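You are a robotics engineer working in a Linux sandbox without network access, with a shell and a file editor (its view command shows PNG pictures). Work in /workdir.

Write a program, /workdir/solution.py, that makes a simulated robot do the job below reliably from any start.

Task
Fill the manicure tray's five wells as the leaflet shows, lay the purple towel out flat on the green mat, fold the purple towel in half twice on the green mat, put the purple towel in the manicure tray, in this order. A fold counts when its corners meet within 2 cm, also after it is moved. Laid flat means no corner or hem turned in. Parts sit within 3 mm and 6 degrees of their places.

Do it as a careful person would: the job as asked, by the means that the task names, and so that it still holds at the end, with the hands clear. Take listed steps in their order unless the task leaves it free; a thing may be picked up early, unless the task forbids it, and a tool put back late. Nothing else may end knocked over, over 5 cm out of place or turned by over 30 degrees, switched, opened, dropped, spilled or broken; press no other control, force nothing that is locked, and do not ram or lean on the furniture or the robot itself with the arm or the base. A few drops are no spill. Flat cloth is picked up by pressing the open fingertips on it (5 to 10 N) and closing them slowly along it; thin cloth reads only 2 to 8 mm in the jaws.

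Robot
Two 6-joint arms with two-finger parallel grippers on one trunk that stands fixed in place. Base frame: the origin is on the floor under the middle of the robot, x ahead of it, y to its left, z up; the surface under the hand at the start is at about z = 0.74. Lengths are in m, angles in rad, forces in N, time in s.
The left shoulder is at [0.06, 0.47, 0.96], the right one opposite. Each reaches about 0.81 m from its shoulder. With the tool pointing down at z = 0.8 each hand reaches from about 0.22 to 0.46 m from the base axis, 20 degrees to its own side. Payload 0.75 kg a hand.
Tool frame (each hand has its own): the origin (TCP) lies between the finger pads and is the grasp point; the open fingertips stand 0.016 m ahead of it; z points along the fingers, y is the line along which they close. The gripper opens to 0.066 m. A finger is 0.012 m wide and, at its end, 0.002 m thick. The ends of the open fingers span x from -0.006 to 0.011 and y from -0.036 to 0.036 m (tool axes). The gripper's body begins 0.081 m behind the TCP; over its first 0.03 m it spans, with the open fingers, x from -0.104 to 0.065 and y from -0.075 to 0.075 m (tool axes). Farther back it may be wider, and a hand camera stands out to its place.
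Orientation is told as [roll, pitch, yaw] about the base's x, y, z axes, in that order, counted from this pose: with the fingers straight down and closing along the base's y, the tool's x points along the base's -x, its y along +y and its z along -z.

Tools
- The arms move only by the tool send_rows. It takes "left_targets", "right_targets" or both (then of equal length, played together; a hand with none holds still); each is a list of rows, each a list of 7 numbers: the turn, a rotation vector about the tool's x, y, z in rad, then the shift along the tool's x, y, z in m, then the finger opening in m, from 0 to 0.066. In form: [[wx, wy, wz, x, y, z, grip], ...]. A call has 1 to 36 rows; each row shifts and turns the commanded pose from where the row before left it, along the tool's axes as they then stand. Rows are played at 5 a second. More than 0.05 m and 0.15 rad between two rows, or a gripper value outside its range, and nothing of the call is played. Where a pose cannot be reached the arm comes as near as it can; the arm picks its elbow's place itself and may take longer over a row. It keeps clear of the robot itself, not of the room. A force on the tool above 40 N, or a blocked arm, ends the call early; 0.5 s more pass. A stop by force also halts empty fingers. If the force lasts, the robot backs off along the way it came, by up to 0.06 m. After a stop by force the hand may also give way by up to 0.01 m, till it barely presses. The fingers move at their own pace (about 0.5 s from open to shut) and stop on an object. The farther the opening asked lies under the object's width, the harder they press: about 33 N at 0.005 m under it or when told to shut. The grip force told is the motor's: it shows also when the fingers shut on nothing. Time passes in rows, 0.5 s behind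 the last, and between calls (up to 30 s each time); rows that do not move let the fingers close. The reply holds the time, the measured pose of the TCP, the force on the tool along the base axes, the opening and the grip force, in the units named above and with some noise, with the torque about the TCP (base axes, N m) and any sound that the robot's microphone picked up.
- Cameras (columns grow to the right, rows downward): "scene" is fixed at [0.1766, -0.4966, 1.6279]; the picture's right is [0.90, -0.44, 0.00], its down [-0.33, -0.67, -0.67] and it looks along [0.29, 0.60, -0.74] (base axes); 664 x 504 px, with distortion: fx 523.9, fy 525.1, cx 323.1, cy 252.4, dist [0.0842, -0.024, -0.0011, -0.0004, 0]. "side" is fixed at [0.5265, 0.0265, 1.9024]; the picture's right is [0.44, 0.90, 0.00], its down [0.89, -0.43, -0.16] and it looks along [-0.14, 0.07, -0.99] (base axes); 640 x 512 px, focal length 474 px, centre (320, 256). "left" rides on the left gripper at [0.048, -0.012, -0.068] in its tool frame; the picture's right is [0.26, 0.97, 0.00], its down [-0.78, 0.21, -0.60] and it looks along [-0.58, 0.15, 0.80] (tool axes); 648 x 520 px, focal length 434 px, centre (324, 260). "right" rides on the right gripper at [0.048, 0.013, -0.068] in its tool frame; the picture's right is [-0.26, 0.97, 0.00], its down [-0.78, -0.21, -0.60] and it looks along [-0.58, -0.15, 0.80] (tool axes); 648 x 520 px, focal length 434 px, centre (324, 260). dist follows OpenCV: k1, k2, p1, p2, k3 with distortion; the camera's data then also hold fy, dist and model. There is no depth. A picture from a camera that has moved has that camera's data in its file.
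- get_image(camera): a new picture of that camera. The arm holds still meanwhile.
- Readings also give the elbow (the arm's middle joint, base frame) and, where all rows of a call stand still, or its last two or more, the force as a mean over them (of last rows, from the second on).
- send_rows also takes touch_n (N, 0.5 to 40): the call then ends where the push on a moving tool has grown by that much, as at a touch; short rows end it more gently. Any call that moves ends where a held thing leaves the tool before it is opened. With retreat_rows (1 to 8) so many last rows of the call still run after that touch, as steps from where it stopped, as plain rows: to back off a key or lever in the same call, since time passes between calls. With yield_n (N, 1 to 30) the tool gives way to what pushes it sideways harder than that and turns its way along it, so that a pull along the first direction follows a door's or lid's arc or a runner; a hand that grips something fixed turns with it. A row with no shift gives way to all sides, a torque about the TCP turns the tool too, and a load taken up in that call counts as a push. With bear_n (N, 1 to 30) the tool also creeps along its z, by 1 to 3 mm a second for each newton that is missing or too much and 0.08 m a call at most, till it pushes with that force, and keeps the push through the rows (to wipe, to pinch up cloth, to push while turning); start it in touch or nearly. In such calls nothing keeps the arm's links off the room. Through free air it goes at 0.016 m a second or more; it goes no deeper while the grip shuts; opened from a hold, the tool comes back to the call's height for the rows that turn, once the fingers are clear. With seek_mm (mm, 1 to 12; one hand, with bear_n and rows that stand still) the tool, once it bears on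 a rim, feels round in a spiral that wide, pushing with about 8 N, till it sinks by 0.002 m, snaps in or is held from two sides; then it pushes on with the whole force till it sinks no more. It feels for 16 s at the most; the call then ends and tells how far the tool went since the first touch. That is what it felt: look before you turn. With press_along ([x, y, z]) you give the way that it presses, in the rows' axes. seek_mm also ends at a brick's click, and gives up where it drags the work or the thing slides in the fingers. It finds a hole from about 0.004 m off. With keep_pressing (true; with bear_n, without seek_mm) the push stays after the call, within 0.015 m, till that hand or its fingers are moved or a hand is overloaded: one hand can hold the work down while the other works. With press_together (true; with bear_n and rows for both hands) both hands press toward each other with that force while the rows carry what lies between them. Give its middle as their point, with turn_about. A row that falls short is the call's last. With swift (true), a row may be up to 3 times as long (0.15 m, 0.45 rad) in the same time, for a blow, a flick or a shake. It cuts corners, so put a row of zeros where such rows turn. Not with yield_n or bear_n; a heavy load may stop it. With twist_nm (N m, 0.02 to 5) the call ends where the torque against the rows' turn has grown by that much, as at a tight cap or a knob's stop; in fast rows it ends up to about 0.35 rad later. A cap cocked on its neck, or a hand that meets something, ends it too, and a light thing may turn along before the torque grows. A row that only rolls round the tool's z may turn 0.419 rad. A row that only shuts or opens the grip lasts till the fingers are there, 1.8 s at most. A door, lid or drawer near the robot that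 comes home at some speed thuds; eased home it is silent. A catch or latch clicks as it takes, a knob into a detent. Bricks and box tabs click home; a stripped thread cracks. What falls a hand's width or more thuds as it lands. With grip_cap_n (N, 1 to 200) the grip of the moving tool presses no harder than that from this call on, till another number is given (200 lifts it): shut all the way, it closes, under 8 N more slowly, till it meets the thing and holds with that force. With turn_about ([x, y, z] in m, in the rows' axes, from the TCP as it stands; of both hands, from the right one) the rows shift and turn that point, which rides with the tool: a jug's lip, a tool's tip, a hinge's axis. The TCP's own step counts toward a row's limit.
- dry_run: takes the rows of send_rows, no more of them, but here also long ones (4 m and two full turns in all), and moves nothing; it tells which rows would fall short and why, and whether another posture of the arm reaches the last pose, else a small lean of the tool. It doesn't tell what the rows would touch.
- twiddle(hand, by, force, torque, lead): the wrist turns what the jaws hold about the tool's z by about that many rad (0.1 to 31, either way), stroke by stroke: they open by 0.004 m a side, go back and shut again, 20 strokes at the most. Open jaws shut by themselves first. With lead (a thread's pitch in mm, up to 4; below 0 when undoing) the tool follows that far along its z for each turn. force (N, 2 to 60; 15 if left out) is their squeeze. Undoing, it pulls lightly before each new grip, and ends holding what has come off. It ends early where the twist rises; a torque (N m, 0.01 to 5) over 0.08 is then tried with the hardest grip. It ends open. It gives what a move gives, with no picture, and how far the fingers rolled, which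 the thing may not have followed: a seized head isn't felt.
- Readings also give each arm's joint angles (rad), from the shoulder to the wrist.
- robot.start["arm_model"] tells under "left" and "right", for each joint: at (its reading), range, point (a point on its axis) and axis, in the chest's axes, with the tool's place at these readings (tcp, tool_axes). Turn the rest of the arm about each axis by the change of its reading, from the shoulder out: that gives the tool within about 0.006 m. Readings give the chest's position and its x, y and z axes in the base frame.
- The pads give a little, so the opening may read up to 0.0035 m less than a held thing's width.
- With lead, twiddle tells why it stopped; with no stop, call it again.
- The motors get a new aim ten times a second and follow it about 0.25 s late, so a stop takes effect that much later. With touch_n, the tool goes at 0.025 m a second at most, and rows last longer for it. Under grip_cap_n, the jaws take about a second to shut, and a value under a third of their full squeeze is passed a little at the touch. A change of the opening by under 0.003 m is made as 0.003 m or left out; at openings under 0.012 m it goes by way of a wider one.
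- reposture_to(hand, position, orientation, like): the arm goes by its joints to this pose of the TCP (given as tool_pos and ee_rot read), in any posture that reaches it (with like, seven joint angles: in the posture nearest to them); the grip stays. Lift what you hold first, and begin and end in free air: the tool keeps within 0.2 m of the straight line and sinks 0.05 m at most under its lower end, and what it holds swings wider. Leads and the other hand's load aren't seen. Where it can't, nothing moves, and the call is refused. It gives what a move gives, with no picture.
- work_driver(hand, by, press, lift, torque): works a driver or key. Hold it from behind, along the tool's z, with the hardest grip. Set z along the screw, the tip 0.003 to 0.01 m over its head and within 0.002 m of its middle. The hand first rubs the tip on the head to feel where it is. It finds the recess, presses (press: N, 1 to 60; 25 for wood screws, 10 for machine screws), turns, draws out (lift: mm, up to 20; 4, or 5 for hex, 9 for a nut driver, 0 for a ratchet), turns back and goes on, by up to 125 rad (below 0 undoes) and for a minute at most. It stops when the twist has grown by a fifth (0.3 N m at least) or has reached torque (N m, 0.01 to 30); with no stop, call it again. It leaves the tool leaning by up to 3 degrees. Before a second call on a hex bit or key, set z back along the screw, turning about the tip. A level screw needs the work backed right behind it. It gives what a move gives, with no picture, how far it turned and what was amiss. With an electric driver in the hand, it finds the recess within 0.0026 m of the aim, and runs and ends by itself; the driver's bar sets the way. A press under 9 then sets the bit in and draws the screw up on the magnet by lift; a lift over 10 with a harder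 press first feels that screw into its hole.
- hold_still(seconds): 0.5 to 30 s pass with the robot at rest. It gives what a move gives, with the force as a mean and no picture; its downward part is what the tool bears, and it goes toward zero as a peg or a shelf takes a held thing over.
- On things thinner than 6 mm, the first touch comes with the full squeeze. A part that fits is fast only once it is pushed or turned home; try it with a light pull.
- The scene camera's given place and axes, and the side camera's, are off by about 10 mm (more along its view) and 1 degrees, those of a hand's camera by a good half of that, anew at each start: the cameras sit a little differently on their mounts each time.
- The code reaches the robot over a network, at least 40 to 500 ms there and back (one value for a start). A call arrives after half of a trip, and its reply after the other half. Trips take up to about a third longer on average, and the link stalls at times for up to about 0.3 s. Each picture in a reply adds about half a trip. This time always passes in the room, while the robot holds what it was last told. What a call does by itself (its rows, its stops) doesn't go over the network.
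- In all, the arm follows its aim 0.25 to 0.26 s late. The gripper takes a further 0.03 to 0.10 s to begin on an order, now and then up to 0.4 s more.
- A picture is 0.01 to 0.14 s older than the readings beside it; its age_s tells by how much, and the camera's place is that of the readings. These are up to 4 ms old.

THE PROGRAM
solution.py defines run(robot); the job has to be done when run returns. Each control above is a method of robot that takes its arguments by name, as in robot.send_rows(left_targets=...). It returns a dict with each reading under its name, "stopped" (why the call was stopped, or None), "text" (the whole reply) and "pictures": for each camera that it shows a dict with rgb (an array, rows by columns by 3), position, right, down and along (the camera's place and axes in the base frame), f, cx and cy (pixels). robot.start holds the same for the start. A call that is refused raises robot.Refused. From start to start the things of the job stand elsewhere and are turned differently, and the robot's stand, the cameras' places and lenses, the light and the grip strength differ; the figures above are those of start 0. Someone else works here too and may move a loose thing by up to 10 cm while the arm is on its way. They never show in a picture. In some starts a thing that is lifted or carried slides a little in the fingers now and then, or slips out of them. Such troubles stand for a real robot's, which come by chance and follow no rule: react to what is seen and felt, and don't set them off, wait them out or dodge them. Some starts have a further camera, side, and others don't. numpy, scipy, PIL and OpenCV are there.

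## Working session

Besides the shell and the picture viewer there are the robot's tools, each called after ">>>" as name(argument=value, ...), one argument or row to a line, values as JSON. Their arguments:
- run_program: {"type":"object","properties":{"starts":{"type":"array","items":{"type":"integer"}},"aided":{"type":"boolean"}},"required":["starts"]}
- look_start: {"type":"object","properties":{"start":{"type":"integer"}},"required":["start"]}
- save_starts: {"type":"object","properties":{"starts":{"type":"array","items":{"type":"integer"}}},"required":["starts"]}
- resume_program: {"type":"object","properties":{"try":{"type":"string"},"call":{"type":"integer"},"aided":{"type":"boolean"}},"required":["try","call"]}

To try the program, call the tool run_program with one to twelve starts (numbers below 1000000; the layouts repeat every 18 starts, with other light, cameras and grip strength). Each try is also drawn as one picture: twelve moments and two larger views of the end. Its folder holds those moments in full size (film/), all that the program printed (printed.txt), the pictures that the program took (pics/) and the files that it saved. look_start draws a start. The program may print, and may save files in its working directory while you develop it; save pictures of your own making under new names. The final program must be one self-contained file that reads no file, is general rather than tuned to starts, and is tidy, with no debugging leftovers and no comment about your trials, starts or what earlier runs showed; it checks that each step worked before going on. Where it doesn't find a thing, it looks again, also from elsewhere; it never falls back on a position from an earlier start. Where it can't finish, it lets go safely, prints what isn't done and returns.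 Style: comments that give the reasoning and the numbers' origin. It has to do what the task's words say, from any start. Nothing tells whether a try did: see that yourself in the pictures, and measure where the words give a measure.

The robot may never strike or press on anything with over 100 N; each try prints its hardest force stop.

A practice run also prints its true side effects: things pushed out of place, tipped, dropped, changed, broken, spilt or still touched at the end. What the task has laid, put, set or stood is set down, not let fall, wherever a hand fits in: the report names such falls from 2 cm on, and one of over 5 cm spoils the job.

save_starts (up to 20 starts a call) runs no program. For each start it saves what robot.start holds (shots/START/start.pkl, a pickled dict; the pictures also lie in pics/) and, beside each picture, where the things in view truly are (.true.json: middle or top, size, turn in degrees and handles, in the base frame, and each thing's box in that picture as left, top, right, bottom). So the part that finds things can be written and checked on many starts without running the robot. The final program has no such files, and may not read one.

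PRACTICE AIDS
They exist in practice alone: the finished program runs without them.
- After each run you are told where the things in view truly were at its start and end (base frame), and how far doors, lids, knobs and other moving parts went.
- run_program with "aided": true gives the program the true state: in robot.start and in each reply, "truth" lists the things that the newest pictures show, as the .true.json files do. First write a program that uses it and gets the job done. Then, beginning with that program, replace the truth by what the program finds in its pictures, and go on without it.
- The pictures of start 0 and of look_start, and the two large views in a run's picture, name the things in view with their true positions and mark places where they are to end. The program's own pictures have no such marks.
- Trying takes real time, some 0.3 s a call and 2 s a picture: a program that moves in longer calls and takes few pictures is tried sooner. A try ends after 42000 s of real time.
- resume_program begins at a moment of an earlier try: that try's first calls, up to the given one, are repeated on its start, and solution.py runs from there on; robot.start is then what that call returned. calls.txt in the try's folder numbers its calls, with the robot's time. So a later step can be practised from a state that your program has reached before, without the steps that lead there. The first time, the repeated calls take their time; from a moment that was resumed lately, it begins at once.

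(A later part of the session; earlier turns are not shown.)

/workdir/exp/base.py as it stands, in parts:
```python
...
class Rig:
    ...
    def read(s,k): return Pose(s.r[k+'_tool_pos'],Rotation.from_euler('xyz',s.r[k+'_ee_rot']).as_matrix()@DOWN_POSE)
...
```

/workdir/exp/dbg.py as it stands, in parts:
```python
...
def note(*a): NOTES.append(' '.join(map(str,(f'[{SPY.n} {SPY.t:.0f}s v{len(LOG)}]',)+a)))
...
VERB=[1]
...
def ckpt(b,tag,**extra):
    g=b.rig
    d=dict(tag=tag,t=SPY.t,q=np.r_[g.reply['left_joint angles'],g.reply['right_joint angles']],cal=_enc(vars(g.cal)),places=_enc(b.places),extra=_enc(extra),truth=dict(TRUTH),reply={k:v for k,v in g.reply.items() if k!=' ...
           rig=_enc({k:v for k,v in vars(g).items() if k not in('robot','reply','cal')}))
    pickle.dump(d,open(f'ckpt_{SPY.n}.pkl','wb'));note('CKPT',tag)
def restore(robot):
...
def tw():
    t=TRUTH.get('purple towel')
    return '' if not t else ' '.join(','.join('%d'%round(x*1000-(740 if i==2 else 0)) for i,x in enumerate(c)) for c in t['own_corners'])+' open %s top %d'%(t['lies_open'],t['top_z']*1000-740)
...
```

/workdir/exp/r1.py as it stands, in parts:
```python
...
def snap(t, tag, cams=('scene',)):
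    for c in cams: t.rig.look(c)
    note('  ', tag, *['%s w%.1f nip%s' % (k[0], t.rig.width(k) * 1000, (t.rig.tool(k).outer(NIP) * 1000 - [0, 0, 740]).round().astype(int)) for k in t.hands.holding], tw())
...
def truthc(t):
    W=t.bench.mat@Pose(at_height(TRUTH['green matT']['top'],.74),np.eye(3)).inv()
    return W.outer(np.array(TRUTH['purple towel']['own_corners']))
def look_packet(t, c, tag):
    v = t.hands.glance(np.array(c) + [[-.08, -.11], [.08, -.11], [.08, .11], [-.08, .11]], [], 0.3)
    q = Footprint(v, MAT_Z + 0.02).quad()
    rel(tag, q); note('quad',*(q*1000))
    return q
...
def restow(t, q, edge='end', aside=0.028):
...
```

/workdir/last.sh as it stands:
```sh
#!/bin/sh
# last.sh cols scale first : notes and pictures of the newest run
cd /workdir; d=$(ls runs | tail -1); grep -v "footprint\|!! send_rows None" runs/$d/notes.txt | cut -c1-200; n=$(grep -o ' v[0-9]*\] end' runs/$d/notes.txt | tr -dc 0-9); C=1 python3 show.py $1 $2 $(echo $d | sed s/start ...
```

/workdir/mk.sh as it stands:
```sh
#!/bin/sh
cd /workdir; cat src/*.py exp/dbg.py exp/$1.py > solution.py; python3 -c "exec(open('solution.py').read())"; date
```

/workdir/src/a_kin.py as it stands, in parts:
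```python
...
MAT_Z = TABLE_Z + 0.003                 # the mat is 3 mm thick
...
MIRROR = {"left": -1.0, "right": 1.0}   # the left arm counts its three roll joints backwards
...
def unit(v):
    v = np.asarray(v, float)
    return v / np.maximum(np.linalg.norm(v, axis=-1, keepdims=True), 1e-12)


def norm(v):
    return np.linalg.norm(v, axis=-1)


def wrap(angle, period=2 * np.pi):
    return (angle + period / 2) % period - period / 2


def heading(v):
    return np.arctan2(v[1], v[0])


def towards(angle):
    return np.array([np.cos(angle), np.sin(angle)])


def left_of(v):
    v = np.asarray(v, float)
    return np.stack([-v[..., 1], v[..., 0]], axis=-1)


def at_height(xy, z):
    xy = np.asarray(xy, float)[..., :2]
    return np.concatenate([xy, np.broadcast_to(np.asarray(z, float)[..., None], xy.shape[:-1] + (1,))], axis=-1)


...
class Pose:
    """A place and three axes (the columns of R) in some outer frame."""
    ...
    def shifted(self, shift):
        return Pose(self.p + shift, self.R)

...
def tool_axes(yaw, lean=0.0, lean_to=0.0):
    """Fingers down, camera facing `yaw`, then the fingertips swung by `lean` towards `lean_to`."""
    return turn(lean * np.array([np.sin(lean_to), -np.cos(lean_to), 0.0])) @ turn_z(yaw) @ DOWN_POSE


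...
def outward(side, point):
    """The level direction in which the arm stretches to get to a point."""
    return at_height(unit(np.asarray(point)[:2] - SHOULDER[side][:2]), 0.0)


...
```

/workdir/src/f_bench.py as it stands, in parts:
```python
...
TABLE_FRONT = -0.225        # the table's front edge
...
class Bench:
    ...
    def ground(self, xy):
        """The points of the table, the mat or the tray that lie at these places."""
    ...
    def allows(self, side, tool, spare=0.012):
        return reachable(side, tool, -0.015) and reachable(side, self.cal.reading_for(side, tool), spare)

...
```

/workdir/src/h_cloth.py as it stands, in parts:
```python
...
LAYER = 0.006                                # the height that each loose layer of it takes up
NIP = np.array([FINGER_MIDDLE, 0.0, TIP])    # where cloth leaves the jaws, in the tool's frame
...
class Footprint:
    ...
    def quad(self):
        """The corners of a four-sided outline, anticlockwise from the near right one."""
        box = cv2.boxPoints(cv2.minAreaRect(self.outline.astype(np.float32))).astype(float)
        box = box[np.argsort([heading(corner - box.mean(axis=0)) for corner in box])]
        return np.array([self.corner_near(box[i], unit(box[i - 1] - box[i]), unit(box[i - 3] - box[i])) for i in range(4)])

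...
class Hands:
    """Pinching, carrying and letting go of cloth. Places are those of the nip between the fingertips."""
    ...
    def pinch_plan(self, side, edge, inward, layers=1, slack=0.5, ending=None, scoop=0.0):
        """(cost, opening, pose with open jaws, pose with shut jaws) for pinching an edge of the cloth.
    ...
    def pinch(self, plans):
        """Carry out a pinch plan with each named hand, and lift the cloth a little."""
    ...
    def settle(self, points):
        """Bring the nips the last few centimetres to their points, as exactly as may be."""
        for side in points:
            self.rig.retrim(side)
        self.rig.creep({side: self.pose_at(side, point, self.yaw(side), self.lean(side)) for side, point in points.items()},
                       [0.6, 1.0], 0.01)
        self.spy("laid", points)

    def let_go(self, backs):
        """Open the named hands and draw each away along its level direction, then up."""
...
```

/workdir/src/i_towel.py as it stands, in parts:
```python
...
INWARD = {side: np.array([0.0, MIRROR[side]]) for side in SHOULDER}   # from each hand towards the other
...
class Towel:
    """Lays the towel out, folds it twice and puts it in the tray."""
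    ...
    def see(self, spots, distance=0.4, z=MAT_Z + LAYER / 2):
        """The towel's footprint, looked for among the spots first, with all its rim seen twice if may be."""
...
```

View /workdir/v/m.png

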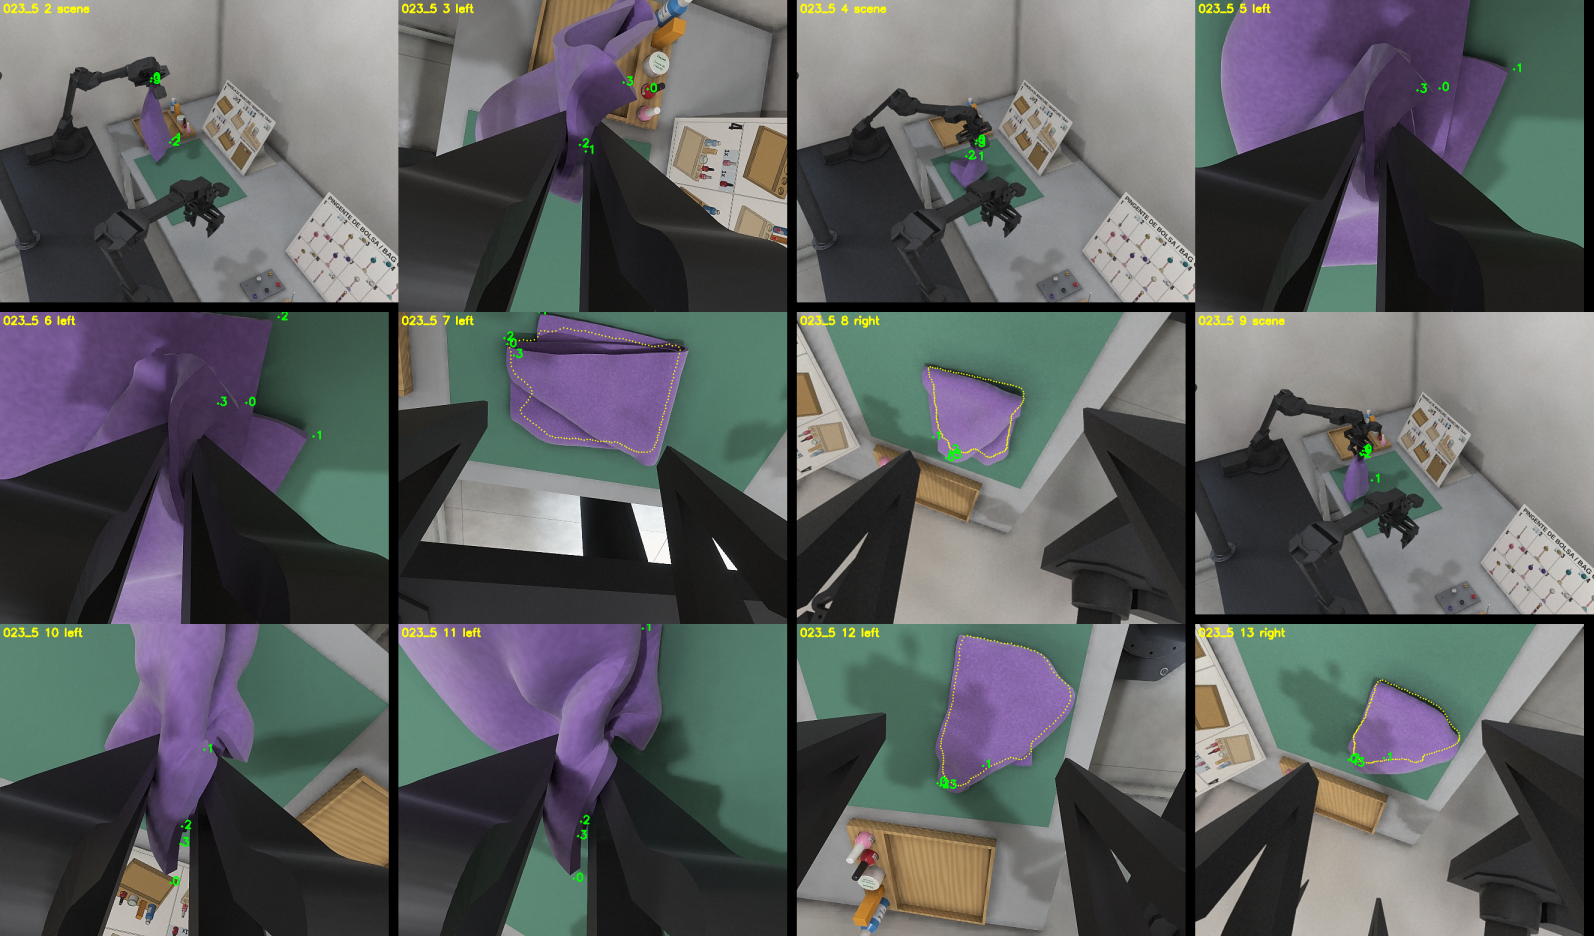

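```bash
cd /workdir && cat >> exp/r1.py <<'EOF'
def ridge_plan(self, side, point, across, opening, least=0.0):
    bearing = heading(outward(side, point))
    yaw = bearing + wrap(heading(across) + np.pi / 2 - bearing, np.pi)
    for lean in np.arange(least, 0.8, 0.06) * np.sign(towards(yaw) @ outward(side, point)[:2]):
        R = tool_axes(yaw, lean, yaw)
        tool = Pose(self.bench.ground(point) - R @ NIP, R)
        if self.bench.allows(side, tool, 0.008):
            return (lean ** 2, opening, tool, tool.shifted(at_height(1e-6 * across, 0)))
    return (np.inf, None, None, None)
Hands.ridge_plan = ridge_plan
def fold1(t, corners, delta=-0.007, opening=0.04):
    hands = t.hands
    nr, fr, fl, nl = corners
    away = unit(fr + fl - nr - nl)
    pts = {'left': (nl + fl) / 2, 'right': (nr + fr) / 2}
    pts = {k: p + 0.018 * MIRROR[k] * left_of(away) + delta * away for k, p in pts.items()}
    hands.pinch({k: hands.ridge_plan(k, p, away, opening, 0.3) for k, p in pts.items()})
    span = norm(pts['left'] - pts['right']) - 0.003
    l0 = {k: hands.lean(k) for k in pts}
    mat = t.bench.mat.p; y = mat[1] + 0.015; x1 = mat[0] - 0.025; x0 = max(0.23, mat[0] + TABLE_FRONT - 0.03)
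    def carry(stops, lean, **o):
        hands.carry({k: [at_height([x, y] - INWARD[k] * span / 2, MAT_Z + z) for x, z in stops] for k in pts}, {k: 0.0 for k in pts},
                    {k: l0[k] + [lean, 0] for k in pts}, **o)
    carry([(pts['left'][0], 0.16), (x0, 0.18)], 0.0, step=0.02, rest=2)
    snap(t, 'hung', ('scene',))
    carry([(x0, 0.125), (x1 - 0.13, 0.1), (x1 - 0.06, 0.06), (x1, 0.02)], -0.5, step=0.012)
    snap(t, 'laid', ('left', 'right')); note('lean', *[hands.lean(k) * 57 for k in pts])
    hands.let_go({k: np.array([1.0, 0]) for k in pts})
    return t.see(np.array([x1 - 0.07, y]) + [[-.07, -.2], [.07, -.2], [.07, .2], [-.07, .2]], 0.36, MAT_Z + LAYER).quad()
def fold2o(t, corners, short=0.022, aside=0.022, lean=0.7):
    hands, side = t.hands, "left"
    nr, fr, fl, nl = corners
    along = unit(nl + fl - nr - fr); away = -left_of(along)
    start = nl - aside * along
    hands.pinch({side: hands.pinch_plan(side, start, away, 2, slack=0.1)})
    x, y0 = start
    def carry(stops, face, lean, **o):
        hands.carry({side: [at_height([x + dx, y0 + y], MAT_Z + z) for dx, y, z in stops]}, {side: face}, {side: np.array(lean)}, **o)
    carry([(0.04, -0.03, 0.1), (.04, -0.06, 0.21)], -np.pi / 2, (0.7, 0), step=0.015)
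    snap(t, 'hung', ('scene', 'left'))
    C = truthc(t); C = C[np.argsort(C[:, 2])[:2], :2].mean(axis=0)
    x, y0 = C[0] + short, C[1] + aside
    carry([(.02, 0.13, 0.17), (.03, 0.06, 0.115), (0.02, 0.015, 0.06)], -np.pi * .99, (lean, 0), step=0.012)
    snap(t, 'near', ('scene', 'left',))
    hands.settle({side: at_height([x, y0], MAT_Z + 0.024)})
    hands.let_go({side: np.array([-1.0, 0])})
    return look_packet(t, [x + .05, y0 + 0.08], 'fold2')
EOF
cat > exp/e10.py <<'EOF'
exec(open('/workdir/exp/r1.py').read())
SPYPICS=['laid']
def variant():
    n=int(open('/workdir/variant').read());open('/workdir/variant','w').write(str(n+1));note('variant',n);return n
@spied
def run(robot):
    VERB.clear()
    b,tag,ex=restore(robot);t=Towel(b)
    q=ex['q'] if 'q' in ex and tag!='lay1' else t.see(np.array(TRUTH['purple towel']['own_corners'])[:,:2],.45).quad();note('quad',*(q*1000))
    q=fold1(t,q);note('quad',*(q*1000),tw());ckpt(b,'f2',q=q)
    q=fold2o(t,q);ckpt(b,'f3',q=q)
    q=restow(t,q,'long')
EOF
./mk.sh e10
```

```text
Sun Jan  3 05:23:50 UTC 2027
```

>>> resume_program(
  try="013_start5",
  call=370,
  aided=true,
)

```text
start 5: the program ran to its end; ended at 722 s after 71 calls; force stops 0; side effects: none; picture: runs/024_start5/film.png
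truly, at the start (base frame, m): manicure tray middle [0.559, 0.52, 0.751], turned -3.0 degrees; red polish bottle middle [0.359, 0.629, 0.775], turned 39.0 degrees; remover bottle middle [0.343, 0.471, 0.789], turned -26.0 degrees; cuticle cream jar middle [0.32, 0.401, 0.76], turned 110.0 degrees; pink polish bottle middle [0.371, -0.231, 0.775], turned -52.0 degrees; nail buffer block middle [0.407, -0.166, 0.785], turned -103.0 degrees; purple towel middle [0.572, -0.206, 0.761], its own corners [[0.533, -0.09, 0.76], [0.516, -0.24, 0.743], [0.626, -0.323, 0.743], [0.591, -0.155, 0.783]], 26% lying open; green mat top [0.511, 0.12, 0.743], turned 90.0 degrees; manicure tray top [0.528, 0.521, 0.746], turned 87.0 degrees
truly, at the end (base frame, m): manicure tray middle [0.557, 0.519, 0.751], turned -2.0 degrees; red polish bottle middle [0.658, 0.458, 0.783], turned -94.0 degrees; remover bottle middle [0.665, 0.614, 0.797], turned -93.0 degrees; cuticle cream jar middle [0.661, 0.512, 0.768], turned -13.0 degrees; pink polish bottle middle [0.656, 0.411, 0.783], turned -93.0 degrees; nail buffer block middle [0.663, 0.565, 0.793], turned -90.0 degrees; purple towel middle [0.381, 0.081, 0.758], its own corners [[0.358, -0.029, 0.768], [0.349, -0.039, 0.748], [0.364, -0.038, 0.751], [0.368, -0.025, 0.759]], 26% lying open; green mat top [0.511, 0.12, 0.743], turned 90.0 degrees; manicure tray top [0.526, 0.521, 0.746], turned 88.0 degrees
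[71 722s v25] end real 363 cpu 10 MB 202
```

```bash
cd /workdir && ./last.sh 5 0.5 7
```

```text
[0 0s v0] restored lay1 577.8 578.4 0.0
[8 592s v6] quad [340.  -83.8] [633.9 -79.3] [642.3 299.3] [359.5 311.6]
[12 603s v6]    down l w38.5 nip[498 286   8] miss[ -4   1 -12] r w39.9 nip[484 -60   6] miss[ -3  -3 -13] 
[13 604s v6]    shut l w3.8 nip[498 285   7] miss[ -4   2 -12] r w3.9 nip[484 -57   6] miss[ -4  -6 -14] 
[14 606s v6]    up l w3.7 nip[486 288  30] miss[ 7 -1 17] r w3.8 nip[470 -67  22] miss[ 9  4 26] 
[16 611s v7]    hung l w3.7 nip[254 308 178] r w3.8 nip[253 -43 168] 275,329,31 276,-60,33 244,-65,52 258,327,57 open 0.12 top 188
[19 617s v9]    laid l w3.6 nip[478 307  18] r w3.8 nip[480 -42  17] 342,328,9 352,-66,10 369,-70,18 365,324,13 open 0.51 top 26
[19 617s v9] lean [-28.7 -17.1] [-14.9  29.8]
[20 620s v9]    open l w21.6 nip[477 307  18] miss[6 1 5] r w21.8 nip[480 -42  16] miss[4 2 7] 
[28 634s v13] quad [344.8 -67.5] [492.9 -64.6] [485.3 325.2] [339.7 324.2] 341,327,9 349,-66,10 366,-70,18 365,323,13 open 0.52 top 32
[28 634s v13] CKPT f2
[33 647s v13]    down l w44.7 nip[354 301   5] miss[-1  2 -5] 
[34 650s v13]    shut l w7.8 nip[376 298   7] miss[-1  4 -9] 
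[35 652s v13]    up l w6.6 nip[367 305  35] miss[ 8 -2 12] 
[38 655s v15]    hung l w5.5 nip[376 246 198] 402,252,206 327,-11,10 344,-15,17 383,243,216 open 0.34 top 216
[41 661s v17]    near l w5.0 nip[371  27  55] 397,27,56 327,-11,10 344,-15,17 379,18,68 open 0.26 top 68
[44 663s v18]    laid l w4.9 nip[356  11  27] miss[-1 -3  0] 381,10,28 324,-19,10 341,-22,19 364,2,41 open 0.26 top 68
[45 664s v18]    open l w22.9 nip[354  10  27] miss[ 0 -1  0] 
[51 678s v20] RESULT fold2 spread 38 [15  3 40] [-23   2  10] [-8 -4 16] [15  0 20] turn 7
[51 678s v20] quad [327.2 -21.6] [466.4 -12.3] [447.1 180.1] [300.  163.4]
[51 678s v20] CKPT f3
[56 694s v20]    down l w60.2 nip[341   7   7] miss[-2  2 -7] 
[57 698s v20]    shut l w13.1 nip[362  -2  10] miss[  8  14 -16] 
[58 700s v20]    up l w9.9 nip[365  17  24] miss[ 4 -4 23] 
[61 704s v22]    hung l w9.8 nip[407 175 223] 418,150,242 395,161,222 405,146,238 414,150,227 open 0.12 top 258
[65 711s v23]    laid l w9.8 nip[369   4  22] miss[-2 -1 -1] 372,-21,45 357,-10,17 364,-27,34 375,-23,29 open 0.23 top 61
[66 712s v23]    open l w27.9 nip[368   3  21] miss[-1  0  0] 
[71 722s v25] RESULT stow long spread 24 [ 0  4 28] [-12  -2   8] [ 2 -6 11] [11  4 19] turn 23
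[71 722s v25] quad [364.  -49.8] [471.4  42.9] [416.4 198. ] [276.3 132.3]
[71 722s v25] end real 363 cpu 10 MB 202
```

View /workdir/v/m.png

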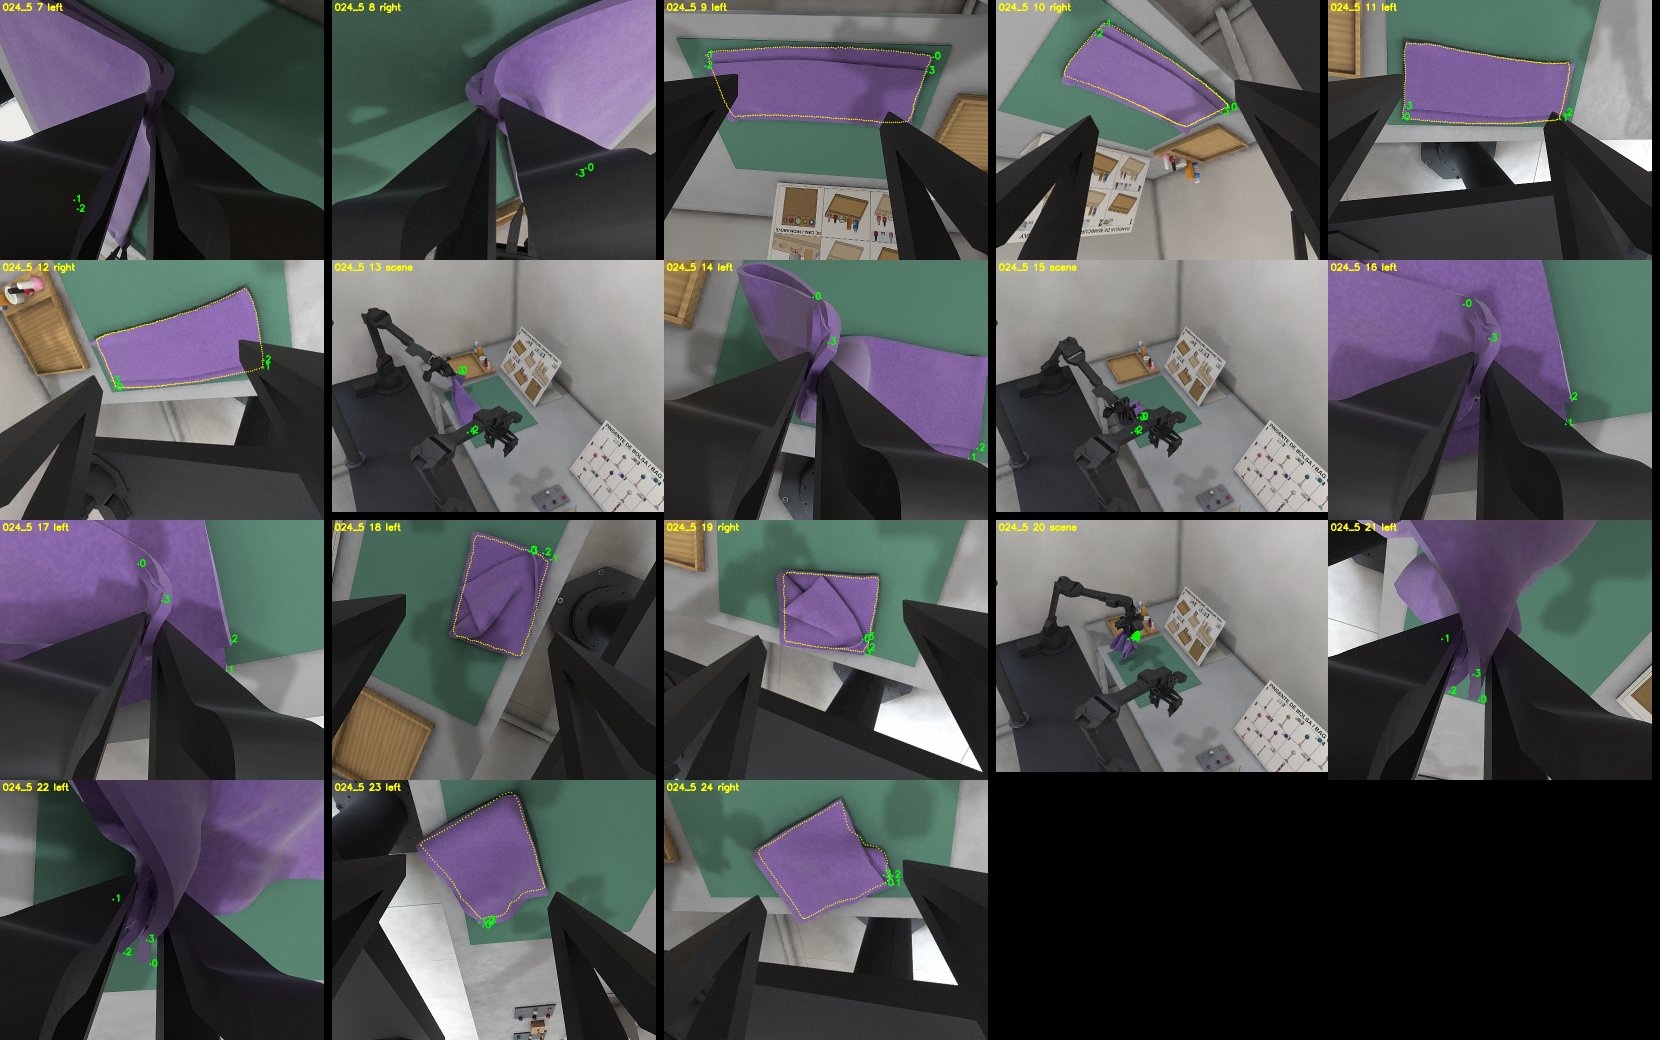

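```bash
cd /workdir && wc -l src/*.py exp/r1.py exp/e10.py exp/dbg.py && cat src/h_cloth.py
```

```text
   167 src/a_kin.py
   213 src/b_view.py
   261 src/c_calib.py
   192 src/d_rig.py
   264 src/e_parts.py
   271 src/f_bench.py
   386 src/g_filling.py
   283 src/h_cloth.py
   312 src/i_towel.py
   286 exp/r1.py
    12 exp/e10.py
   134 exp/dbg.py
  2781 total


# ======================================================================================
# Seeing and holding cloth
# ======================================================================================

TOWEL = np.array([0.293, 0.396])             # width and length, measured on the flat towel
LAYER = 0.006                                # the height that each loose layer of it takes up
NIP = np.array([FINGER_MIDDLE, 0.0, TIP])    # where cloth leaves the jaws, in the tool's frame
BITE = 0.03                                  # how far inside a hem the inner fingertip comes down
HELD = 0.012                                 # most of that slides out again; this much stays in the jaws


def crossing(point, way, other_point, other_way):
    return point + way * ((other_point - point) @ left_of(other_way)) / (way @ left_of(other_way))


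def colour_steps(view, start, end, z, offsets):
    """How sharply the colour changes across each of some parallel lines (NaN where a line is not seen).

    The lines lie 1 mm apart, at `offsets` to the left of start-end. The weave averages out along them.
    """
    lines = np.linspace(start, end, 16)[:, None] + offsets[:, None] * left_of(unit(end - start))
    pixels = view.project(at_height(lines, z))
    profile = np.log(sample(view.rgb, pixels) + 0.02).mean(axis=0)
    steps = np.abs(ndimage.correlate1d(profile, [-0.5, -0.5, 0, 0.5, 0.5], axis=0, mode="nearest")).max(axis=1)
    return np.where(view.shows(pixels).all(axis=0), steps, np.nan)


class Footprint:
    """The ground that the towel covers: the places that look purple in every view that shows them."""

    def __init__(self, views, z=MAT_Z + LAYER / 2):
        self.views, self.z, self.grid = views, z, Grid(*WORK_AREA, 0.002)
        masks = [ndimage.binary_fill_holes(view.paint("purple")) for view in views]
        purple = painted_share(views, masks, at_height(self.grid.xy, z), 1) > 0.8
        patches = blobs(grown(shrunk(grown(purple, 3), 4), 1), 1000)   # closes slits and drops slivers
        if not patches:
            raise Setback("the towel is not to be seen there")
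        self.mask = ndimage.binary_fill_holes(patches[0])
        self.area = self.mask.sum() * self.grid.cell ** 2
        self.middle = self.grid.xy[self.mask].mean(axis=0)
        self.outline = self.grid.points(outlines(self.mask, 1.0)[0][0])

    def rim(self):
        """Spots all round, a little outside the outline."""
        return self.grid.points(outlines(grown(self.mask, 5))[0][0][::12])

    def corners(self, reach=14):
        """The outline's pointed places as (point, direction into the cloth, angle), sharpest first."""
        ring = self.outline
        before, after = (unit(np.roll(ring, shift, axis=0) - ring) for shift in (reach, -reach))
        inward = unit(before + after)
        convex = sample(self.mask.view(np.uint8), self.grid.cells(ring + 0.008 * inward)) > 0.5
        angles = np.where(convex, np.arccos(np.clip((before * after).sum(axis=1), -1, 1)), np.pi)
        peaks = np.flatnonzero((angles == ndimage.minimum_filter1d(angles, reach + 1, mode="wrap")) & (angles < 2.7))
        return [(ring[i], inward[i], angles[i]) for i in sorted(peaks, key=angles.__getitem__)]

    def corner_near(self, corner, *ways):
        """Where two sides of the outline meet that run from about `corner` in about these directions."""
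        for _ in range(3):
            sides = []
            for way in ways:
                along, aside = (self.outline - corner) @ way, (self.outline - corner) @ left_of(way)
                # The tip itself is left out, since it may be rounded or stand up.
                near = (along > 0.018) & (along < 0.07) & (np.abs(aside) < np.minimum(0.8 * along, 0.04))
                slope, start = np.polyfit(along[near], aside[near], 1) if near.sum() > 10 else (0.0, 0.0)
                sides += [corner + start * left_of(way), way + np.clip(slope, -0.4, 0.4) * left_of(way)]
            corner = crossing(*sides)
        return corner

    def quad(self):
        """The corners of a four-sided outline, anticlockwise from the near right one."""
        box = cv2.boxPoints(cv2.minAreaRect(self.outline.astype(np.float32))).astype(float)
        box = box[np.argsort([heading(corner - box.mean(axis=0)) for corner in box])]
        return np.array([self.corner_near(box[i], unit(box[i - 1] - box[i]), unit(box[i - 3] - box[i])) for i in range(4)])

    def hem_share(self, start, end):
        """Along how much (0 to 1) of the line between two points an edge is to be seen."""
        stops, offsets = np.linspace(start, end, 15)[1:-1], np.arange(-0.02, 0.02, 0.001)
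        steps = np.array([[colour_steps(view, a, b, self.z + LAYER, offsets).max() for view in self.views]
                          for a, b in zip(stops, stops[1:])])
        # Plain cloth gives steps of 0.03, a hem 0.3 and more; a shadow's edge is in few of the views.
        return np.mean(2 * (steps > 0.1).sum(axis=1) > np.isfinite(steps).sum(axis=1))


class Hands:
    """Pinching, carrying and letting go of cloth. Places are those of the nip between the fingertips."""

    def __init__(self, bench):
        self.bench, self.rig = bench, bench.rig
        self.holding = {}   # side -> the hand's yaw less the heading of the finger that came down on the cloth
        self.blanks = {side: self.rig.look(side) for side in SHOULDER}
        for view in self.blanks.values():   # these only tell what a camera would see past the open fingers
            view.hidden[:] = False
            self.rig.hide_fingers(view, OPEN)

    def nip(self, side):
        return self.rig.aim[side].outer(NIP)

    def lean(self, side):
        """The level vector towards which, and by whose length, the fingers are swung from straight down."""
        fingers = self.rig.aim[side].R[:, 2]
        return unit(fingers[:2]) * np.arccos(np.clip(-fingers[2], -1, 1))

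    def yaw(self, side):
        """Where the hand's camera would face if the fingers were swung straight down."""
        swing = tool_axes(0.0, norm(self.lean(side)), heading(self.lean(side))) @ DOWN_POSE
        return heading(-swing.T @ self.rig.aim[side].R[:, 0])

    def pose_at(self, side, point, yaw, lean=(0.0, 0.0)):
        """The hand with its nip at a point, leaning as nearly as wanted as the arm's reach lets it."""
        way = outward(side, point)[:2]
        most = min(1.5, 0.78 + 4 * max(0.0, point[2] - MAT_Z - 0.01))   # more, and the hand's body would touch down
        for share in (1.0, 0.8, 0.6, 0.4, 0.2, 0.0):
            for extra in np.arange(0, 1.6, 0.04):
                swing = np.multiply(lean, share * np.clip(1.3 - extra, 0, 1)) + extra * way
                R = tool_axes(yaw, min(norm(swing), most), heading(swing))
                tool = Pose(point - R @ NIP, R)
                if self.bench.allows(side, tool, 0.01):
                    # A lean that is merely wished for must not straighten the wrist or come near anything.
                    q = joints_for(side, tool)
                    if not share or (q[4] * np.cos(q[3]) > 0.3 and self.bench.gap(arm_points(side, tool), ground=False) > 0.015):
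                        return tool
                    break
        raise Setback("the towel would have to go beyond the arm's reach")

    # ---- taking hold ----

    @staticmethod
    def astride(toe, across, R, opening, roll):
        """The tool with its outer fingertip at `toe`, rolled so that the inner one is the higher."""
        R = turn(-roll * at_height(left_of(across), 0.0)) @ R
        return Pose(toe + R[:, 1] * np.sign(R[:2, 1] @ across) * opening / 2 - R @ NIP, R)

    def pinch_plan(self, side, edge, inward, layers=1, slack=0.5, ending=None, scoop=0.0):
        """(cost, opening, pose with open jaws, pose with shut jaws) for pinching an edge of the cloth.

        The jaws close along `inward`, or up to `slack` radians off it. The inner fingertip pins the
        cloth and stays put; the outer one slides along the ground and turns the hem up. `ending` is
        the heading that the inner finger is to get later, for which the wrist must have room.
        """
        def fits(tool, width):
            return self.bench.allows(side, tool, 0.008) and self.bench.room(side, tool, width, ["tray"], touching=True) > 0.004

        bite, margin = BITE + 0.005 * (layers - 1), 0.006 + 0.002 * layers
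        opening = bite + margin
        roll = 0.004 * (layers - 1) / opening   # pressed layers are 4 mm thick
        best = (np.inf, None, None, None)
        for off in sorted(np.linspace(-slack, slack, 1 + 2 * int(np.ceil(slack / 0.13))), key=abs):
            across = towards(heading(inward) + off)
            pin = edge + inward * bite
            level = self.bench.ground([pin, pin - across * opening])[:, 2].max()
            bearing = heading(outward(side, pin)) - (0 if ending is None else wrap(ending - heading(inward)) / 2)
            yaw = bearing + wrap(heading(across) + np.pi / 2 - bearing, np.pi)
            for lean in np.arange(0, 0.8, 0.06) * np.sign(towards(yaw) @ outward(side, pin)[:2]):
                cost = abs(off) + 0.6 * lean ** 2
                if cost >= best[0]:
                    break
                R = tool_axes(yaw, lean, yaw)
                wide = self.astride(at_height(pin - across * opening, level), across, R, opening, roll)
                shut = self.astride(at_height(pin, level), across, R, 0.0, 1.5 * roll)
                if fits(wide, opening) and fits(shut, 0.0):
                    # The more the hand rolls on as it shuts, the less the layers are bent and drawn apart.
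                    scoops = (self.astride(at_height(pin, level), across, R, 0.0, more) for more in np.arange(scoop, 1.5 * roll, -0.05))
                    best = (cost, opening, wide, next((tool for tool in scoops if fits(tool, 0.015)), shut))
        return best

    def pinch(self, plans):
        """Carry out a pinch plan with each named hand, and lift the cloth a little."""
        rig = self.rig
        if any(plan[0] == np.inf for plan in plans.values()):
            raise Setback("that part of the towel is out of reach")
        _, openings, wide, shut = (dict(zip(plans, part)) for part in zip(*plans.values()))
        idle = {side: self.bench.hub(side) for side in SHOULDER.keys() - plans.keys() - self.holding.keys()}
        if idle:
            self.bench.travel(idle)
        self.bench.travel({side: tool.shifted(UP * 0.09) for side, tool in wide.items()}, TABLE_Z + 0.16, grips=openings)
        rig.creep({side: tool.shifted(UP * 0.03) for side, tool in wide.items()}, [0.5, 1.0])
        # The arm gives with the square of its reach; so much too deep presses with about 7 N.
        press = {side: -UP * (0.001 + 0.025 * norm((tool.p - SHOULDER[side])[:2]) ** 2) for side, tool in wide.items()}
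        rig.follow({side: [wide[side].shifted(press[side])] for side in plans}, 0.008)
        self.spy("down", plans)
        rig.follow({side: [shut[side].shifted(press[side])] for side in plans}, 0.002,
                   grips={side: 0.0 for side in plans}, rest=3, grip_cap_n=200)
        self.holding.update({side: wrap(self.yaw(side) - heading(shut[side].outer(NIP) - wide[side].outer(NIP)))
                             for side in plans})
        self.spy("shut", plans)
        for side in plans:
            rig.trim[side][:] = 0
        rig.follow({side: [shut[side].shifted(UP * 0.045)] for side in plans}, 0.012)
        self.spy("up", plans)
        self.check_hold()

    def check_hold(self):
        # One layer reads 2.4 mm or more, empty jaws under 0.5 mm.
        if any(self.rig.width(side) < 0.0012 for side in self.holding):
            raise Setback("the towel is not in the fingers")

    def spy(self, tag, sides):
        pass

    # ---- carrying ----

    def carry(self, paths, faces=None, leans=None, step=0.025, rest=0):
        """Take the nips through their lists of points.

        On the way each hand swings evenly to its lean, and turns until the finger that came
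        down on the cloth is on the side that `faces` gives as a heading.
        """
        poses = {}
        for side, path in paths.items():
            line = np.vstack([self.nip(side), path])
            shares = np.linspace(0, 1, 1 + len(path) * max(1, 8 // len(path)))[1:]
            points = np.array([np.interp(shares, np.linspace(0, 1, len(line)), axis) for axis in line.T]).T
            # Counted from the arm's own direction, the yaw never passes through the wrist's stop.
            first = last = wrap(self.yaw(side) - heading(outward(side, line[0])))
            if faces:
                last += wrap(faces[side] + self.holding[side] - heading(outward(side, line[-1])) - first)
            last = np.clip(last, -2.7, 2.7)
            lean, new_lean = self.lean(side), leans[side] if leans else 0.0
            poses[side] = [self.pose_at(side, point, heading(outward(side, point)) + first + share * (last - first),
                                        lean + share * (new_lean - lean)) for point, share in zip(points, shares)]
        self.rig.follow(poses, step, rest=rest)
        self.check_hold()

    def settle(self, points):
        """Bring the nips the last few centimetres to their points, as exactly as may be."""
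        for side in points:
            self.rig.retrim(side)
        self.rig.creep({side: self.pose_at(side, point, self.yaw(side), self.lean(side)) for side, point in points.items()},
                       [0.6, 1.0], 0.01)
        self.spy("laid", points)

    def let_go(self, backs):
        """Open the named hands and draw each away along its level direction, then up."""
        rig = self.rig
        rig.set_jaws({side: [min(OPEN, max(0.0, rig.width(side)) + 0.018)] for side in backs})
        for side in backs:
            self.holding.pop(side, None)
            rig.trim[side][5] = max(rig.trim[side][5], 0.0) + 0.008   # friction now works the other way
        self.spy("open", backs)
        rig.follow({side: [rig.aim[side].shifted(at_height(0.025 * back, z)) for z in (0.025, 0.09)]
                    for side, back in backs.items()}, 0.015)
        rig.set_jaws({side: [OPEN] for side in backs})

    # ---- looking ----

    def glance(self, spots, views, distance):
        """One more registered view by each free hand, from where it best shows the spots least seen so far."""
        bench, spots = self.bench, at_height(spots, MAT_Z)
        need = 0.2 ** sum((view.shows(view.project(spots)) for view in views), np.zeros(len(spots)))
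        free = [side for side in SHOULDER if side not in self.holding]
        free.sort(key=lambda side: norm(spots.mean(axis=0) - SHOULDER[side]))
        goals, lookers = {}, []
        for side in free:
            other = goals.get(OTHER[side], None if OTHER[side] in free else self.rig.aim[OTHER[side]])
            posts = (tool for tool in self._posts(side, spots, need / need.sum(), distance, views)
                     if other is None or bench.apart(side, tool, other) > 0.07)
            goals[side] = next(posts, None)
            lookers += [side] * bool(goals[side])
            goals[side] = goals[side] or bench.hub(side)
        bench.travel(goals, rest=1)
        fresh = [self.rig.look(side) for side in lookers]
        if fresh:
            bench.register(fresh)
        return fresh

    def _posts(self, side, spots, weights, distance, views):
        """Poses to look from, best first: steep, near, clear of the fingers, and soon got to."""
        blank, middle, posts = self.blanks[side], (spots.mean(axis=0) + weights @ spots) / 2, []
        for yaw in heading(outward(side, middle)) + np.arange(-2.5, 2.6, 0.5):
            for lean, more in ((-0.2, 0.0), (0.15, 0.08), (0.45, 0.0), (0.5, 0.15)):
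                tool = self.bench.viewpoint(side, middle, yaw, distance + more, lean)
                if tool is None or tool.p[1] * MIRROR[side] > -0.02:   # each hand keeps to its own side
                    continue
                camera = tool @ self.rig.cal.mount[side]
                if all(norm(camera.p - view.pose.p) > 0.25 * distance for view in views):
                    pixels, rays = blank.project(spots, camera), camera.p - spots
                    clear = np.all([blank.shows(pixels + [margin, 10], 20) for margin in (-15, 15)], axis=0)
                    worth = weights @ (clear * unit(rays)[:, 2] * np.sqrt(distance / norm(rays)))
                    posts.append((worth - 0.04 * norm(self.rig.aim[side].twist_to(tool)[:3]), tool))
        return [tool for _, tool in sorted(posts, key=lambda post: -post[0])]
```

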